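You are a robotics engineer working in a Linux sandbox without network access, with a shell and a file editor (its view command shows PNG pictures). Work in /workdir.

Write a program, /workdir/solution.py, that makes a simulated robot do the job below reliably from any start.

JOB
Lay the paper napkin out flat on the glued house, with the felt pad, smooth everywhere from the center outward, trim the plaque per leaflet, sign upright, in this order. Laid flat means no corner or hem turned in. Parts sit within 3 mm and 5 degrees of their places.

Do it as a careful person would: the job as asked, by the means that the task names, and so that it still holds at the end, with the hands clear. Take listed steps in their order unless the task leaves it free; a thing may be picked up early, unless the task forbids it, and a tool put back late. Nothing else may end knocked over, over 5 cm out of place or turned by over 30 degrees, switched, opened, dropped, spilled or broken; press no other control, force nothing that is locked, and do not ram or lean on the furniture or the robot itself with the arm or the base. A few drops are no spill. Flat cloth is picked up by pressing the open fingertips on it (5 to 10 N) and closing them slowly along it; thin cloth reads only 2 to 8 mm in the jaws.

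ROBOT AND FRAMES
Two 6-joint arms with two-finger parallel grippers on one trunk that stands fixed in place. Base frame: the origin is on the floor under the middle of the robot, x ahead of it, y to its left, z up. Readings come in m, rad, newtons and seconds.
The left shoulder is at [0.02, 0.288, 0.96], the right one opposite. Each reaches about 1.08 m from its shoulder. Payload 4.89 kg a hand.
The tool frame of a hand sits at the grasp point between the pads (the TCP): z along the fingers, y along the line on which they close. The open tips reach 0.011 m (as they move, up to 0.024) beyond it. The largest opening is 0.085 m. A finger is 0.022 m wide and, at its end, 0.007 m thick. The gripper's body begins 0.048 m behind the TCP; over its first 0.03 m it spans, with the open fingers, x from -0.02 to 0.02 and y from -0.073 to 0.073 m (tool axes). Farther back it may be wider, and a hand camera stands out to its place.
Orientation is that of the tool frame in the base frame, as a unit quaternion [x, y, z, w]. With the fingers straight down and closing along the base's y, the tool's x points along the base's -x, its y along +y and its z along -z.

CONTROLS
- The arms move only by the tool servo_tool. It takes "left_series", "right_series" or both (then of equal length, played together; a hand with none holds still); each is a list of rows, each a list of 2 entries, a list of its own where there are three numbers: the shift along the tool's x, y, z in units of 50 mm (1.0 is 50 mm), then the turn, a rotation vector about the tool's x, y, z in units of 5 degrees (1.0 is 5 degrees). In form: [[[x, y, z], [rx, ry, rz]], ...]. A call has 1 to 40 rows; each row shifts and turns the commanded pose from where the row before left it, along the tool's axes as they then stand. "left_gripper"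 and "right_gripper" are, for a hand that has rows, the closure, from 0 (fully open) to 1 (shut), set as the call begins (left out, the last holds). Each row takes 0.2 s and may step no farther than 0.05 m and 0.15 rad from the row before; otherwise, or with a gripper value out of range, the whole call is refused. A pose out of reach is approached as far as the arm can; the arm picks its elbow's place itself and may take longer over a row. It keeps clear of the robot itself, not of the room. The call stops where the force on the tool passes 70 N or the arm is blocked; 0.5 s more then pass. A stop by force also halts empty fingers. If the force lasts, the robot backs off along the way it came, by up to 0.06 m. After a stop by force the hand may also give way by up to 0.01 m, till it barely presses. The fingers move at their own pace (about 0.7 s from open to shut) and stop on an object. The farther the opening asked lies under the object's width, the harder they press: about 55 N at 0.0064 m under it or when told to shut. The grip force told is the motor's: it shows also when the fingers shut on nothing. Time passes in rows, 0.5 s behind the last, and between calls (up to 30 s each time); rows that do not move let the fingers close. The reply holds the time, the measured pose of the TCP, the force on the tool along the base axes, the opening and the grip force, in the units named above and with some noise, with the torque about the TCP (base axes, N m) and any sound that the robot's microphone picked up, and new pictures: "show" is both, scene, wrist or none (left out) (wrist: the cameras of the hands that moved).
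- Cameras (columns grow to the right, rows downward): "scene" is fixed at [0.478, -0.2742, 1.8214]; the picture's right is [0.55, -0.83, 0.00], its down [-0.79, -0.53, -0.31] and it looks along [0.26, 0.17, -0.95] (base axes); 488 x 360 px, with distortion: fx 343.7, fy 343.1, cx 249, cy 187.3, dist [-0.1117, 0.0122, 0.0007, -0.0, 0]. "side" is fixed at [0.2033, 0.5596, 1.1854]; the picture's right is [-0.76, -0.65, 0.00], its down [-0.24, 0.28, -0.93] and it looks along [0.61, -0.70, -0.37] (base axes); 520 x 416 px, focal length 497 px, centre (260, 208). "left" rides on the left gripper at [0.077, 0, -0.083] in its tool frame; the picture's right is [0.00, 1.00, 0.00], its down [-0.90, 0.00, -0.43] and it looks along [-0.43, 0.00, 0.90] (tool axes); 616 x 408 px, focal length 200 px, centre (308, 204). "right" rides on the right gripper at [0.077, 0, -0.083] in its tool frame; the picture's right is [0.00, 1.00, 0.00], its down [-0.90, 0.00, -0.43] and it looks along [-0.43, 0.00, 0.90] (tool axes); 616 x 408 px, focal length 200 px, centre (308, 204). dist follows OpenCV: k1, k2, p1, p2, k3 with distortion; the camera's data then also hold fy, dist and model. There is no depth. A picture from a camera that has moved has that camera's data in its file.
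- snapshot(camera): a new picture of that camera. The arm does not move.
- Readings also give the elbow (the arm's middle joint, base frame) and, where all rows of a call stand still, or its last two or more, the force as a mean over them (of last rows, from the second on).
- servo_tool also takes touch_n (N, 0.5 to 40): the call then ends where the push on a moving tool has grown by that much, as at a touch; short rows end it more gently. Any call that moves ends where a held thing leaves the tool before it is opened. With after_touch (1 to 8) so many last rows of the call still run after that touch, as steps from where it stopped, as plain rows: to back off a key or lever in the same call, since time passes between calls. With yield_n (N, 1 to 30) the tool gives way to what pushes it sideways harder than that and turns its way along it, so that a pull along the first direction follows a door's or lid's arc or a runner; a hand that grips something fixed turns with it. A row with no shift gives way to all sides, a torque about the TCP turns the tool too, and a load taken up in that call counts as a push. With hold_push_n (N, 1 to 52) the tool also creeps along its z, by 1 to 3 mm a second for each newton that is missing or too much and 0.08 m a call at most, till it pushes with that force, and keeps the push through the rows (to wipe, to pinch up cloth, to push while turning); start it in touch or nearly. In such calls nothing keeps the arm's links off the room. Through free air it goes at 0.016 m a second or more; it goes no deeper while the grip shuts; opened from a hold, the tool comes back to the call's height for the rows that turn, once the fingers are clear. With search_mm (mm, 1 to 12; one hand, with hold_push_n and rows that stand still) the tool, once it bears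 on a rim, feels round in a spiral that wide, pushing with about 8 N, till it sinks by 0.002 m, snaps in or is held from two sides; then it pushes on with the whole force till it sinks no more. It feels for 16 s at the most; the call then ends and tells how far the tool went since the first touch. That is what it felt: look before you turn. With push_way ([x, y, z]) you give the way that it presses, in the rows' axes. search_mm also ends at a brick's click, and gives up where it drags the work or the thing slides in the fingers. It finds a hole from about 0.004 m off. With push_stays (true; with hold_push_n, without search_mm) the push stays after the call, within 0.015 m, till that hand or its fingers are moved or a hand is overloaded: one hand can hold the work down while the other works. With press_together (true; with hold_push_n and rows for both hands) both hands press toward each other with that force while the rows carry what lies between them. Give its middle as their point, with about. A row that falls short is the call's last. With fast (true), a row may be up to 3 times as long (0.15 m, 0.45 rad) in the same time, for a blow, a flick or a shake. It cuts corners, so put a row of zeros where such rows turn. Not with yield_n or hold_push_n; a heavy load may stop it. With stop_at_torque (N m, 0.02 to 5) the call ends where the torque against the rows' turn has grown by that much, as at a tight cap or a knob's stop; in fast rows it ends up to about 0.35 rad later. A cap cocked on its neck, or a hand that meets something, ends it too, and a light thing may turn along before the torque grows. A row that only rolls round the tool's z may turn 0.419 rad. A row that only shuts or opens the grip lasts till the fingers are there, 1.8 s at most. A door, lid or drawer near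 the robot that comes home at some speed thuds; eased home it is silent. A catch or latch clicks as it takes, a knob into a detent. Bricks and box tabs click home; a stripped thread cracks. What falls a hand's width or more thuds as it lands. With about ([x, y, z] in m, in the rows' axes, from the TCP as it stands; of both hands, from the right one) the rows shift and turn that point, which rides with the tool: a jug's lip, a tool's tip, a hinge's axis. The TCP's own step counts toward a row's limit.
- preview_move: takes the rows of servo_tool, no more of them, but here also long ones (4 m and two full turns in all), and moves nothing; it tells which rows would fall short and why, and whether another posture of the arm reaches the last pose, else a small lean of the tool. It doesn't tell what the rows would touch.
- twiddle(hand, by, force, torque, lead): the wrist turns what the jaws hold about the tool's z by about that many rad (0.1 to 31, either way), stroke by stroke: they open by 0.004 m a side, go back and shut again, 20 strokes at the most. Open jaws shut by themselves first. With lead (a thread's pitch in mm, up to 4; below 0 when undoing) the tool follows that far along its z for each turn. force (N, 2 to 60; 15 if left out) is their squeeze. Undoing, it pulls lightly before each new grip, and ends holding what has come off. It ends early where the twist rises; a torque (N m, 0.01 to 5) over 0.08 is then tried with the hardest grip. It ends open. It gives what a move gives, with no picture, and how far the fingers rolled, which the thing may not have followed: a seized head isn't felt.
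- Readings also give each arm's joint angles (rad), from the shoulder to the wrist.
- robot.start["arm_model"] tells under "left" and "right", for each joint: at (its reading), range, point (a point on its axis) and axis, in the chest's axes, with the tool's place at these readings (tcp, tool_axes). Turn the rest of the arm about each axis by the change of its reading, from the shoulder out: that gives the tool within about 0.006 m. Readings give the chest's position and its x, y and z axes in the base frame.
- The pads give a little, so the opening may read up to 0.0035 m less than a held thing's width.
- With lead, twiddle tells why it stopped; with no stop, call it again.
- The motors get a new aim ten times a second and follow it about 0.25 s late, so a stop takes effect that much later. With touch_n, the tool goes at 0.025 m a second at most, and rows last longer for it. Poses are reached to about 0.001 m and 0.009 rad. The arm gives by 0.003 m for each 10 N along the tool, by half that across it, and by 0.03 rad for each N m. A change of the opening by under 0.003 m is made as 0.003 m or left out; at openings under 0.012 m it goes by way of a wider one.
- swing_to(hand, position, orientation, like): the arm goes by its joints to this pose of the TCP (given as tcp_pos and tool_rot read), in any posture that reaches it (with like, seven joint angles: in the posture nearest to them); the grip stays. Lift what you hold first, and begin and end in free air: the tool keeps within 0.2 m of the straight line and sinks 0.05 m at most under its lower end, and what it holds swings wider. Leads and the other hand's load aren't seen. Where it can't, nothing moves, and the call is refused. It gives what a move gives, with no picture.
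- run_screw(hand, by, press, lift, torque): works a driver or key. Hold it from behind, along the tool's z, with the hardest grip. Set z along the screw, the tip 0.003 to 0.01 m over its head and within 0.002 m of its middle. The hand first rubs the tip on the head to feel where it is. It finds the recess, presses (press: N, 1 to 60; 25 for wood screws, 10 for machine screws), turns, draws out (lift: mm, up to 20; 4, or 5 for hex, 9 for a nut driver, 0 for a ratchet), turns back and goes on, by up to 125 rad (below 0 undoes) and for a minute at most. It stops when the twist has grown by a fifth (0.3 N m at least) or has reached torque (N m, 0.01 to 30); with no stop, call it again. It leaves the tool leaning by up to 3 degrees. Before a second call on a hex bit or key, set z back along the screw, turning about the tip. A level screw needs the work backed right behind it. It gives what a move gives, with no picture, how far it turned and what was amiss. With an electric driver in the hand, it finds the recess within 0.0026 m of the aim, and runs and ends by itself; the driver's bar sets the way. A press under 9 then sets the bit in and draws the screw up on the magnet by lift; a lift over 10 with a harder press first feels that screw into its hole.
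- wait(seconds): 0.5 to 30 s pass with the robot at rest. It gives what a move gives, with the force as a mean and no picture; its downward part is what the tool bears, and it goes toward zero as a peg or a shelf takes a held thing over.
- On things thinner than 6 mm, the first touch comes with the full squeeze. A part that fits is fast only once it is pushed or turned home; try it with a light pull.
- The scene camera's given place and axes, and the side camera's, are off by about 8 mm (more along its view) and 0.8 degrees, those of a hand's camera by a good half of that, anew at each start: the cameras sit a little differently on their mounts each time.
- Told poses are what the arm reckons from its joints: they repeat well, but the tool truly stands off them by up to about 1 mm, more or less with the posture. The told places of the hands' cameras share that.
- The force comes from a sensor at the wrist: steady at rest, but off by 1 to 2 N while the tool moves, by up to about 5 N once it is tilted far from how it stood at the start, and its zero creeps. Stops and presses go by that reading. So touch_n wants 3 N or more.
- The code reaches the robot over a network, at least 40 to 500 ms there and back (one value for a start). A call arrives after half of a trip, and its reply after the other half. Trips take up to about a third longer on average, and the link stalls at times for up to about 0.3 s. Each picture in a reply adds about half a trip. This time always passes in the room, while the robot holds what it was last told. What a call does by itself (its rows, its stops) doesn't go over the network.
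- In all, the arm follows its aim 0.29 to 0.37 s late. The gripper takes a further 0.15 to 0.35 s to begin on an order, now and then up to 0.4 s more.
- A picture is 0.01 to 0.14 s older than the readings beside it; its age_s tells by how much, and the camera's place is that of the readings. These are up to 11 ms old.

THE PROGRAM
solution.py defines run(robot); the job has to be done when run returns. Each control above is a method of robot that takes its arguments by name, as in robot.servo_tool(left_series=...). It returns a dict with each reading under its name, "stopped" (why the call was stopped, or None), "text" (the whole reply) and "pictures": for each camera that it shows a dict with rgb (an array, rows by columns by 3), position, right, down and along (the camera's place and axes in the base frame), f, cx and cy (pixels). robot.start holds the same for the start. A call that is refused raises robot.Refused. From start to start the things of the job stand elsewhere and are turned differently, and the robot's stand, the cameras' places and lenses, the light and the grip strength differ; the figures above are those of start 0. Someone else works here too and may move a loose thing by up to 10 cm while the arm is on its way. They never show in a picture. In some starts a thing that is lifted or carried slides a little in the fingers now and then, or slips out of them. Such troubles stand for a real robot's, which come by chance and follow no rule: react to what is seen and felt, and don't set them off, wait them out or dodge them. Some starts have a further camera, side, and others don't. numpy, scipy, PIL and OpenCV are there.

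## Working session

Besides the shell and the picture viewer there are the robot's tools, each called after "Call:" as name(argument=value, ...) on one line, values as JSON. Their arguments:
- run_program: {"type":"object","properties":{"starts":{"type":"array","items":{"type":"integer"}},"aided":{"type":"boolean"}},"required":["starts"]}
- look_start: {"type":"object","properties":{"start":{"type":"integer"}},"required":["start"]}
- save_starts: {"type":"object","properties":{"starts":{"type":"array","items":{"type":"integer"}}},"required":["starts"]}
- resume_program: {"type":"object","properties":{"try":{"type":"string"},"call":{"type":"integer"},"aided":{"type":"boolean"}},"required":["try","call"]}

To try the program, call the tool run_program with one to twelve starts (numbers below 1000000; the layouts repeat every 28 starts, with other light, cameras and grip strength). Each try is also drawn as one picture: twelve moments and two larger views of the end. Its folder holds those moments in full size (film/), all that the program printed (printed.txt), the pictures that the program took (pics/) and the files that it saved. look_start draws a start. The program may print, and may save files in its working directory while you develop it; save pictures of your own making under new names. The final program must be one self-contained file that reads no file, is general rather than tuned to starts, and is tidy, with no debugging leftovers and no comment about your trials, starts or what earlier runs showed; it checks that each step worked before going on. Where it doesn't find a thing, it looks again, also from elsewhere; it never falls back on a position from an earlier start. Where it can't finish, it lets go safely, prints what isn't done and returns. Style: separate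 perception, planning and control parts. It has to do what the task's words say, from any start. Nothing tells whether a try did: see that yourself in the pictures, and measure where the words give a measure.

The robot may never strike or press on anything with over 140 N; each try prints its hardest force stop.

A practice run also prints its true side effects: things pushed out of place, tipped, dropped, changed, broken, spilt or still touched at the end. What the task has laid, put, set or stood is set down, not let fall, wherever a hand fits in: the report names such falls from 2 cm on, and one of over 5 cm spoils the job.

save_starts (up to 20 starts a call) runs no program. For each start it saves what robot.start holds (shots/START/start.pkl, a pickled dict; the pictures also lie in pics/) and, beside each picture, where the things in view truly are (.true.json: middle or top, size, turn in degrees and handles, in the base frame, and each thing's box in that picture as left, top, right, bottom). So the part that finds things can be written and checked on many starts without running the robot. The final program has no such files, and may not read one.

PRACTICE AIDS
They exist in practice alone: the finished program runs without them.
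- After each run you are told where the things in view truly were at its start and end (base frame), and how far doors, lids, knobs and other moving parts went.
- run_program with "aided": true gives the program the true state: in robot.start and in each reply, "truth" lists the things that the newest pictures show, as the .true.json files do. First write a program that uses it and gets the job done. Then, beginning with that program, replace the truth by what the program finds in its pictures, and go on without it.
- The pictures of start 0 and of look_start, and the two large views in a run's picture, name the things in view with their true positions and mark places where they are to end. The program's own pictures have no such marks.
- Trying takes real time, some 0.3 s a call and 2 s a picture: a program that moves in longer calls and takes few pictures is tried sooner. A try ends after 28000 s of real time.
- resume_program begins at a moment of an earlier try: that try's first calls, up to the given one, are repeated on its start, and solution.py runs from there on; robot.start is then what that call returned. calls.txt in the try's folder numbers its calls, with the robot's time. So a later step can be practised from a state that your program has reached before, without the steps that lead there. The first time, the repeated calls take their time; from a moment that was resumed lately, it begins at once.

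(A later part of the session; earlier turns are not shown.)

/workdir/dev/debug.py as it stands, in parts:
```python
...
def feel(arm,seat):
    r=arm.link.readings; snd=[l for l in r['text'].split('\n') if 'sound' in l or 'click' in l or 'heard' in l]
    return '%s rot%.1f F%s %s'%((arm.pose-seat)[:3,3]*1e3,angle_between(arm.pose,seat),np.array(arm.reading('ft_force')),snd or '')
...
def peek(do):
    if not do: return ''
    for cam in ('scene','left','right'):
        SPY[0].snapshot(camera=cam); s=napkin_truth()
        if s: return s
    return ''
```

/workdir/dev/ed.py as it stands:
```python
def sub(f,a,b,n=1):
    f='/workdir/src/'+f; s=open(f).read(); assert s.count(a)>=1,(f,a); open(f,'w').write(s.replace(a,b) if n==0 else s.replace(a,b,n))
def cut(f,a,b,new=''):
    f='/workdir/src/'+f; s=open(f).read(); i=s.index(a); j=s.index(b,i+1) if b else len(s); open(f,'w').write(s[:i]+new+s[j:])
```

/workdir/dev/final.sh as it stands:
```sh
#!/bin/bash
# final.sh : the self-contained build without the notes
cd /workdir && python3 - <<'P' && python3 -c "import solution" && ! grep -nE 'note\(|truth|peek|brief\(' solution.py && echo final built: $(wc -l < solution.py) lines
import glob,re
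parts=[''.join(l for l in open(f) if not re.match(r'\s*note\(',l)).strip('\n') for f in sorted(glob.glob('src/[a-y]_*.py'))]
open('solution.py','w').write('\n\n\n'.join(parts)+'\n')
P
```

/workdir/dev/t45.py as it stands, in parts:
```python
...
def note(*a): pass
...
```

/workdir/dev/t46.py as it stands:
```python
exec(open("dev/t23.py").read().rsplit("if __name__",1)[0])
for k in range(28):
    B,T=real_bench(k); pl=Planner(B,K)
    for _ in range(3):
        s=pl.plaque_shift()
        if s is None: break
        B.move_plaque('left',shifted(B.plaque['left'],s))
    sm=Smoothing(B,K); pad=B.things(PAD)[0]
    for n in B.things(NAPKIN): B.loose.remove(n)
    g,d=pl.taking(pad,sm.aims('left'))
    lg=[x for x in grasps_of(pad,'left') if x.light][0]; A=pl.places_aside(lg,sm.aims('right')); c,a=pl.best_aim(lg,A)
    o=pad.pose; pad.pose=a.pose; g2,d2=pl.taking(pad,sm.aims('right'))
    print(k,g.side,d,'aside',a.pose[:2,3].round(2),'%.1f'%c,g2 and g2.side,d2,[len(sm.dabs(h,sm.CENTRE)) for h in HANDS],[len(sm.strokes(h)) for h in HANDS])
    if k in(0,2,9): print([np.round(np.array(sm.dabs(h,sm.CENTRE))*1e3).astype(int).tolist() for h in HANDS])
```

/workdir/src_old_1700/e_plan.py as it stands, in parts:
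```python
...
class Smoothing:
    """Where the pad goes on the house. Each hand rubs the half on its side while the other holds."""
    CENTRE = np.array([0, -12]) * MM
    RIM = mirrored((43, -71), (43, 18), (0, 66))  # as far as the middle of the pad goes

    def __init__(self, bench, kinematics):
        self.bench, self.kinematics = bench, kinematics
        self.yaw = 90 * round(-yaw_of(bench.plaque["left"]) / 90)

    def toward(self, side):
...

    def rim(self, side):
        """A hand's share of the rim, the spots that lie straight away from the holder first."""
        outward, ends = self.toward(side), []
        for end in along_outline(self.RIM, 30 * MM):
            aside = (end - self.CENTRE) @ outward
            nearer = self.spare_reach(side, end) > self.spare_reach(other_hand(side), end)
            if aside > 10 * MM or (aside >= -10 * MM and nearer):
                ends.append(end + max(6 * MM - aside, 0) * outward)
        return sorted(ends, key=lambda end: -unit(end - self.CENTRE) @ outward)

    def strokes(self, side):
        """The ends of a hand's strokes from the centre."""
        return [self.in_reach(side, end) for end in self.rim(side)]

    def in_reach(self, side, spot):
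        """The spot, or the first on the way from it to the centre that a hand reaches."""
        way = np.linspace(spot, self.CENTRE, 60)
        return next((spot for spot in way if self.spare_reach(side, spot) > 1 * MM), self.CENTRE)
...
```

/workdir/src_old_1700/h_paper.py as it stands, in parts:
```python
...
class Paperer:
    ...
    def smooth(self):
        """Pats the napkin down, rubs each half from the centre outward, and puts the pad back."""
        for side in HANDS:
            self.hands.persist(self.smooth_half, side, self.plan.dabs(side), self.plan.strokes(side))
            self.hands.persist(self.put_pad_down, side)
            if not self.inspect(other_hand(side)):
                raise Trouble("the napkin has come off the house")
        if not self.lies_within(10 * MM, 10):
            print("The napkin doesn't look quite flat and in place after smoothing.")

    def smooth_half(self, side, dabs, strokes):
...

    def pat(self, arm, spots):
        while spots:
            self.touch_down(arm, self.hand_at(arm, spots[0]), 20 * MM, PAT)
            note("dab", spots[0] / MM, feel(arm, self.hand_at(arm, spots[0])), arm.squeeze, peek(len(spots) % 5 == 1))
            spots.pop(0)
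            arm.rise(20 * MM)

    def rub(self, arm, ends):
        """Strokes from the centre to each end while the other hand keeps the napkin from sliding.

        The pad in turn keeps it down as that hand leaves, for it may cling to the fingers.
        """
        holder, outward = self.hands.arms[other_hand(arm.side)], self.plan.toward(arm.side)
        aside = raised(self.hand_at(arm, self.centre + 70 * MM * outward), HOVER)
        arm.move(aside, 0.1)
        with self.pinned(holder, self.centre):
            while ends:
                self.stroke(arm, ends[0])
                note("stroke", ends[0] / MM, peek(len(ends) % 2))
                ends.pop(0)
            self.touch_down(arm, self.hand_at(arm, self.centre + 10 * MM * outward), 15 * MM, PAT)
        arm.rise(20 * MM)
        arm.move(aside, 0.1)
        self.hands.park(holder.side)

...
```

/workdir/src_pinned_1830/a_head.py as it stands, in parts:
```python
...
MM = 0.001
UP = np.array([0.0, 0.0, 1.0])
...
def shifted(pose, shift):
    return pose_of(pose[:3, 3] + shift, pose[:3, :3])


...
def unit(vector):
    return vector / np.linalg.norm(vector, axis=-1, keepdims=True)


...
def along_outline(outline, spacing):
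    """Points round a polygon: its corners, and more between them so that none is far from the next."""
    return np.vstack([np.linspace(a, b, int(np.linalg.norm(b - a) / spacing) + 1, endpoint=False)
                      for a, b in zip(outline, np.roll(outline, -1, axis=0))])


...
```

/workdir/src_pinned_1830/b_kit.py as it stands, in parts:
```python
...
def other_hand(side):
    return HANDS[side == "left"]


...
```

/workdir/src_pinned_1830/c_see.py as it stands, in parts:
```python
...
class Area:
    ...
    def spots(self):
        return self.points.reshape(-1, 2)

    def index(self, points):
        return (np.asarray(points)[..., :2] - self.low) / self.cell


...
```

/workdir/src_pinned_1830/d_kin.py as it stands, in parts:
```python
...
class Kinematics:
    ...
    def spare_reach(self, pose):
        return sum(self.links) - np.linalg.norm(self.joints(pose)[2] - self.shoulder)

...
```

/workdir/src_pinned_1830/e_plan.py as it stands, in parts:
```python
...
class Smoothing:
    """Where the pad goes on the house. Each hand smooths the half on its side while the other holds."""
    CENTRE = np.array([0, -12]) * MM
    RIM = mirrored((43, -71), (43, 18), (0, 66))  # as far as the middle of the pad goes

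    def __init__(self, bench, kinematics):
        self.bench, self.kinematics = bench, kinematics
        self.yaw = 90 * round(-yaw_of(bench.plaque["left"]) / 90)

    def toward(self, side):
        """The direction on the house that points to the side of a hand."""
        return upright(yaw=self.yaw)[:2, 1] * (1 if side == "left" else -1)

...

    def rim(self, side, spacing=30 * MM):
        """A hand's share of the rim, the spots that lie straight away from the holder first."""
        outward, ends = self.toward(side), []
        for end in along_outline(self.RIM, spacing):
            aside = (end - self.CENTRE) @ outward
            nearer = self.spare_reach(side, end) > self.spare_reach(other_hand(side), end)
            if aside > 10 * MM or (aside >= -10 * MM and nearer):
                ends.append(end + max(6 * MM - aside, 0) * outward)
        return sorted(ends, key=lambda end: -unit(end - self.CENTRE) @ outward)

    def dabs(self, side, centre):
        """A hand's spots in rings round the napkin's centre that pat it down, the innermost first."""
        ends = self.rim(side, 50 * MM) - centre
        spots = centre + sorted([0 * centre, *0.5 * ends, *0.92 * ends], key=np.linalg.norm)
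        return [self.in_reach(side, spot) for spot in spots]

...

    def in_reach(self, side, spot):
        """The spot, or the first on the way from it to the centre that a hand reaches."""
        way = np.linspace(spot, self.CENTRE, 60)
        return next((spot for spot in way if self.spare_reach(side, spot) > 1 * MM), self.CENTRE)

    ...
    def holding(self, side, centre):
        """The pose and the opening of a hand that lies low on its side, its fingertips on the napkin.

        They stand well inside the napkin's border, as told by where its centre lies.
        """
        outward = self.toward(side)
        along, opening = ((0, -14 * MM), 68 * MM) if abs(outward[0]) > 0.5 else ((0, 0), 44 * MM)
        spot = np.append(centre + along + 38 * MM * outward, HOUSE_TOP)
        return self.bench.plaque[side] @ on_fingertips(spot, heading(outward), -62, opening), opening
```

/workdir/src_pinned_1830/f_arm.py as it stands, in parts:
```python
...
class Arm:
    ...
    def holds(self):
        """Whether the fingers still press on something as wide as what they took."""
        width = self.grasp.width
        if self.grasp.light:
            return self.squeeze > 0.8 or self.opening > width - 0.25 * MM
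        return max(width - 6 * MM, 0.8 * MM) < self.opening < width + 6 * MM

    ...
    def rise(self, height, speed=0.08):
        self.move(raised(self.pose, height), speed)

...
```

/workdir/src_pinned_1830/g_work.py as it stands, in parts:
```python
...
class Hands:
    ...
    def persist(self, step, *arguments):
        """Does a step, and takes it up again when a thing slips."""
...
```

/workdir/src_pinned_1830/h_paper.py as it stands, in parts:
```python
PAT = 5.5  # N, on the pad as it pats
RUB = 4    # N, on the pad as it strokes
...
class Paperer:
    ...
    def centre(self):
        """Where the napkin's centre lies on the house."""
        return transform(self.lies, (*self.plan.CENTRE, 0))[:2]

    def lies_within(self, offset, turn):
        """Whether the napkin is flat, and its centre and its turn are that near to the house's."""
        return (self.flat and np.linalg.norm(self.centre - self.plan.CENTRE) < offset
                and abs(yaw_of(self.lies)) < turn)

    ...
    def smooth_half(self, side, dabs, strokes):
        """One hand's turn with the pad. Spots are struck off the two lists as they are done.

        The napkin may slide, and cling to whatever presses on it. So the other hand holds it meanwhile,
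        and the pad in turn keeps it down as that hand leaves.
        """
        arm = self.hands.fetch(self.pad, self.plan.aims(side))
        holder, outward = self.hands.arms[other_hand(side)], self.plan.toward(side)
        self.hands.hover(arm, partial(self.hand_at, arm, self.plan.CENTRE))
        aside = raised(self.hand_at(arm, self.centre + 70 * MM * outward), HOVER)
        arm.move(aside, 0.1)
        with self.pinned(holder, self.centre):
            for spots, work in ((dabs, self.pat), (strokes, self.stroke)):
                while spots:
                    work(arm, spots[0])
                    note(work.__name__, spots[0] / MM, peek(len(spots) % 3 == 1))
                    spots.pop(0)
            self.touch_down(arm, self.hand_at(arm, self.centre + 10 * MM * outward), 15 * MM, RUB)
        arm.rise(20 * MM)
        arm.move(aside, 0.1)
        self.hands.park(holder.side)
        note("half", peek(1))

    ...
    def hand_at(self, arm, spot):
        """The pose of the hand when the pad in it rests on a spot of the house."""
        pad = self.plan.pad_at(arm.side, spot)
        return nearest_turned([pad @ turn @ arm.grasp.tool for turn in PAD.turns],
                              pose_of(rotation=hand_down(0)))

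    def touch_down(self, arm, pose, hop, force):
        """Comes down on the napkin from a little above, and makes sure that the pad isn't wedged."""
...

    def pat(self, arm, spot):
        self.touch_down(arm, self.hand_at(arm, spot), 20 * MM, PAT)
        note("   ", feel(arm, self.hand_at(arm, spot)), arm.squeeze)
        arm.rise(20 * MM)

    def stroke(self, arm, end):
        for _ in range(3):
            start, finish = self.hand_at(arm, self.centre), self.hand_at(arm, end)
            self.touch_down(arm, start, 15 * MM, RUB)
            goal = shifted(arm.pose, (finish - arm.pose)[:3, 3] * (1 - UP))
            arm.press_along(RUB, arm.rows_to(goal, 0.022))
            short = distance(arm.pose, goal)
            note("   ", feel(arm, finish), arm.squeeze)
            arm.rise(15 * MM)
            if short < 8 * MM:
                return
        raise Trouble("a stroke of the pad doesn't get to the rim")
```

```bash
cd /workdir; cp src_old_1700/h_paper.py src/h_paper.py; cat > /tmp/e4.py <<'E'
exec(open('/workdir/dev/ed.py').read())
old=open('/workdir/src_old_1700/e_plan.py').read(); dabs=old[old.index('    def dabs(self'):old.index('    def rim(self')]
cut('e_plan.py','    def rim(self','    def in_reach',dabs+'''    def rim(self, side):
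        """A hand's share of the rim, the spots that lie straight away from the holder first."""
        outward, ends = self.toward(side), []
        for end in along_outline(self.RIM, 30 * MM):
            aside = (end - self.CENTRE) @ outward
            nearer = self.spare_reach(side, end) > self.spare_reach(other_hand(side), end)
            if aside > 10 * MM or (aside >= -10 * MM and nearer):
                ends.append(end)
        return sorted(ends, key=lambda end: -unit(end - self.CENTRE) @ outward)

    def strokes(self, side, centre):
        """A hand's strokes from the napkin's centre, each as start and end. They keep off the holder."""
        outward = self.toward(side)
        ends = [end + max(9 * MM - (end - centre) @ outward, 0) * outward for end in self.rim(side)]
        return [(centre + 5 * MM * outward, self.in_reach(side, end)) for end in ends]

''')
sub('e_plan.py','Each hand smooths the half on its side while the other holds.','Each hand rubs the half on its side while the other holds.')
sub('e_plan.py','((0, -14 * MM), 68 * MM)','((0, -8 * MM), 56 * MM)')
sub('e_plan.py',"They stand well inside the napkin's border, as told by where its centre lies.","They stand well inside the napkin's border, which might hook onto them, as told by its centre.")
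sub('h_paper.py','''            self.hands.persist(self.smooth_half, side, self.plan.dabs(side), self.plan.strokes(side))
''','''            dabs, strokes = self.plan.dabs(side), self.plan.strokes(side, self.centre)
            self.hands.persist(self.smooth_half, side, dabs, strokes)
''')
sub('h_paper.py','''        if not self.lies_within(10 * MM, 10):
            print("The napkin doesn't look quite flat and in place after smoothing.")
''','')
sub('h_paper.py','Spots are struck off the two lists as they are done.','What is done is struck off the two lists.')
cut('h_paper.py','    def pat(self','    def rub(','''    def pat(self, arm, spots):
        """Presses on each spot. The pad hops high, for the napkin curls up round the first ones."""
        while spots:
            self.touch_down(arm, self.hand_at(arm, spots[0]), 30 * MM, PAT)
            note("dab", spots[0] / MM, feel(arm, self.hand_at(arm, spots[0])), arm.squeeze, peek(len(spots) % 5 == 1))
            spots.pop(0)
            arm.rise(30 * MM)

''')
sub('h_paper.py','def rub(self, arm, ends):','def rub(self, arm, strokes):')
sub('h_paper.py','Strokes from the centre to each end while','Does the strokes while')
sub('h_paper.py','''            while ends:
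                self.stroke(arm, ends[0])
                note("stroke", ends[0] / MM, peek(len(ends) % 2))
                ends.pop(0)
''','''            while strokes:
                self.stroke(arm, *strokes[0])
                note("stroke", strokes[0][1] / MM, peek(len(strokes) % 2))
                strokes.pop(0)
''')
sub('h_paper.py','''    def stroke(self, arm, end):
        for _ in range(3):
            start, finish = self.hand_at(arm, self.centre), self.hand_at(arm, end)
            self.touch_down(arm, start, 15 * MM, RUB)
            goal = shifted(arm.pose, (finish - arm.pose)[:3, 3] * (1 - UP))
''','''    def stroke(self, arm, start, end):
        for _ in range(3):
            self.touch_down(arm, self.hand_at(arm, start), 15 * MM, RUB)
            goal = shifted(arm.pose, (self.hand_at(arm, end) - arm.pose)[:3, 3] * (1 - UP))
''')
sub('h_paper.py','feel(arm, finish)','feel(arm, goal)')
E
python3 /tmp/e4.py; sed -i 's/len(sm.dabs(h,sm.CENTRE))/len(sm.dabs(h))/; s/len(sm.strokes(h))/len(sm.strokes(h,sm.CENTRE))/; s/np.array(sm.dabs(h,sm.CENTRE))/np.array(sm.strokes(h,sm.CENTRE))[:,1]/' dev/t46.py; python3 dev/t46.py | sed -n '1,6p;12,14p;27,28p'; sed -n '/# ---- Smoothing/,$p' src/h_paper.py | grep -v note; grep -n "def spare_reach" -B1 -A22 src/d_kin.py
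```

```text
0 left True aside [0.69 0.15] 0.0 right True [19, 2] [7, 8]
[[[-43, -12], [-43, -41], [-43, 18], [-43, -71], [-29, 34], [-14, -71], [-14, 50]], [[43, -12], [43, -41], [43, 18], [43, -71], [29, 34], [14, -71], [14, 50], [9, 66]]]
1 left True aside [0.67 0.21] 0.0 right True [21, 0] [7, 8]
2 left True aside [0.7  0.23] 0.0 right True [20, 1] [9, 6]
[[[0, 66], [14, 50], [-14, 50], [29, 34], [-29, 34], [43, 18], [-43, 18], [-43, -3], [43, -3]], [[-14, -71], [14, -71], [43, -71], [-43, -71], [43, -41], [-43, -41]]]
3 left True aside [0.68 0.21] 0.0 right True [21, 0] [8, 7]
9 left True aside [0.67 0.19] 0.0 right True [20, 1] [8, 7]
[[[-14, -71], [14, -71], [43, -71], [-43, -71], [43, -41], [-43, -41], [43, -21], [-43, -21]], [[0, 66], [14, 50], [-14, 50], [-29, 34], [29, 34], [-43, 18], [43, 18]]]
10 left True aside [0.68 0.21] 0.1 right True [20, 1] [8, 7]
23 left True aside [0.68 0.18] 0.0 right True [21, 0] [8, 7]
24 left True aside [0.69 0.16] 0.0 right True [21, 0] [7, 8]
    # ---- Smoothing

    def smooth(self):
        """Pats the napkin down, rubs each half from the centre outward, and puts the pad back."""
        for side in HANDS:
            dabs, strokes = self.plan.dabs(side), self.plan.strokes(side, self.centre)
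            self.hands.persist(self.smooth_half, side, dabs, strokes)
            self.hands.persist(self.put_pad_down, side)
            if not self.inspect(other_hand(side)):
                raise Trouble("the napkin has come off the house")

    def smooth_half(self, side, dabs, strokes):
        """One hand's turn with the pad. What is done is struck off the two lists."""
        arm = self.hands.fetch(self.pad, self.plan.aims(side))
        self.hands.hover(arm, partial(self.hand_at, arm, self.plan.CENTRE))
        self.pat(arm, dabs)
        self.rub(arm, strokes)

    def put_pad_down(self, side):
        """The left hand leaves the pad where the right one can take it; that one puts it back."""
        if side == "right":
            aims = [Aim(self.pad.origin)]
            self.hands.set_down(self.hands.fetch(self.pad, aims), aims)
        elif self.hands.arms[side].grasp:
            self.hands.put_aside(self.hands.arms[side], self.plan.aims("right"))

    def hand_at(self, arm, spot):
        """The pose of the hand when the pad in it rests on a spot of the house."""
        pad = self.plan.pad_at(arm.side, spot)
        return nearest_turned([pad @ turn @ arm.grasp.tool for turn in PAD.turns],
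                              pose_of(rotation=hand_down(0)))

    def touch_down(self, arm, pose, hop, force):
        """Comes down on the napkin from a little above, and makes sure that the pad isn't wedged."""
        arm.move(raised(pose, hop), 0.1)
        arm.move(raised(pose, 3 * MM), 0.05)
        arm.press(force, 1.4)
        if not arm.holds_lightly:
            arm.grasp.light = False
            arm.rise(hop)
            raise Slipped("the felt pad has jammed in the fingers")

    def pat(self, arm, spots):
        """Presses on each spot. The pad hops high, for the napkin curls up round the first ones."""
        while spots:
            self.touch_down(arm, self.hand_at(arm, spots[0]), 30 * MM, PAT)
            spots.pop(0)
            arm.rise(30 * MM)

    def rub(self, arm, strokes):
        """Does the strokes while the other hand keeps the napkin from sliding.

        The pad in turn keeps it down as that hand leaves, for it may cling to the fingers.
        """
        holder, outward = self.hands.arms[other_hand(arm.side)], self.plan.toward(arm.side)
        aside = raised(self.hand_at(arm, self.centre + 70 * MM * outward), HOVER)
        arm.move(aside, 0.1)
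        with self.pinned(holder, self.centre):
            while strokes:
                self.stroke(arm, *strokes[0])
                strokes.pop(0)
            self.touch_down(arm, self.hand_at(arm, self.centre + 10 * MM * outward), 15 * MM, PAT)
        arm.rise(20 * MM)
        arm.move(aside, 0.1)
        self.hands.park(holder.side)

    def stroke(self, arm, start, end):
        for _ in range(3):
            self.touch_down(arm, self.hand_at(arm, start), 15 * MM, RUB)
            goal = shifted(arm.pose, (self.hand_at(arm, end) - arm.pose)[:3, 3] * (1 - UP))
            arm.press_along(RUB, arm.rows_to(goal, 0.022))
            short = distance(arm.pose, goal)
            arm.rise(15 * MM)
            if short < 8 * MM:
                return
        raise Trouble("a stroke of the pad doesn't get to the rim")


34-
35:    def spare_reach(self, pose):
36-        return sum(self.links) - np.linalg.norm(self.joints(pose)[2] - self.shoulder)
37-
38-    def roll(self, pose):
39-        """The last joint's angle from the middle of its range."""
40-        ahead = self._wrist(pose[:3, 3], pose[:3, 2])[2]
41-        return np.degrees(np.arctan2(ahead @ pose[:3, 1], -ahead @ pose[:3, 0]))
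42-
43-    def reaches(self, pose, spare=12 * MM):
44-        return self.spare_reach(pose) > spare and abs(self.roll(pose)) < self.roll_limit - 5
45-
46-    def between(self, start, end, share):
47-        """A pose on the straight way from start to end that keeps the last joint in its range."""
48-        position = start[:3, 3] + share * (end[:3, 3] - start[:3, 3])
49-        pointing = unit(start[:3, 2] + share * (end[:3, 2] - start[:3, 2]))
50-        roll = self.roll(start) + share * (self.roll(end) - self.roll(start))
51-        ahead = self._wrist(position, pointing)[2]
52-        x = -turned(np.radians(roll) * pointing) @ ahead
53-        return pose_of(position, np.column_stack([x, np.cross(pointing, x), pointing]))
54-
```

```bash
cd /workdir; dev/final.sh && awk 'length>110' solution.py; cp solution.py final_2135.py; python3 -m pyflakes solution.py 2>/dev/null
```

```text
final built: 2533 lines
```

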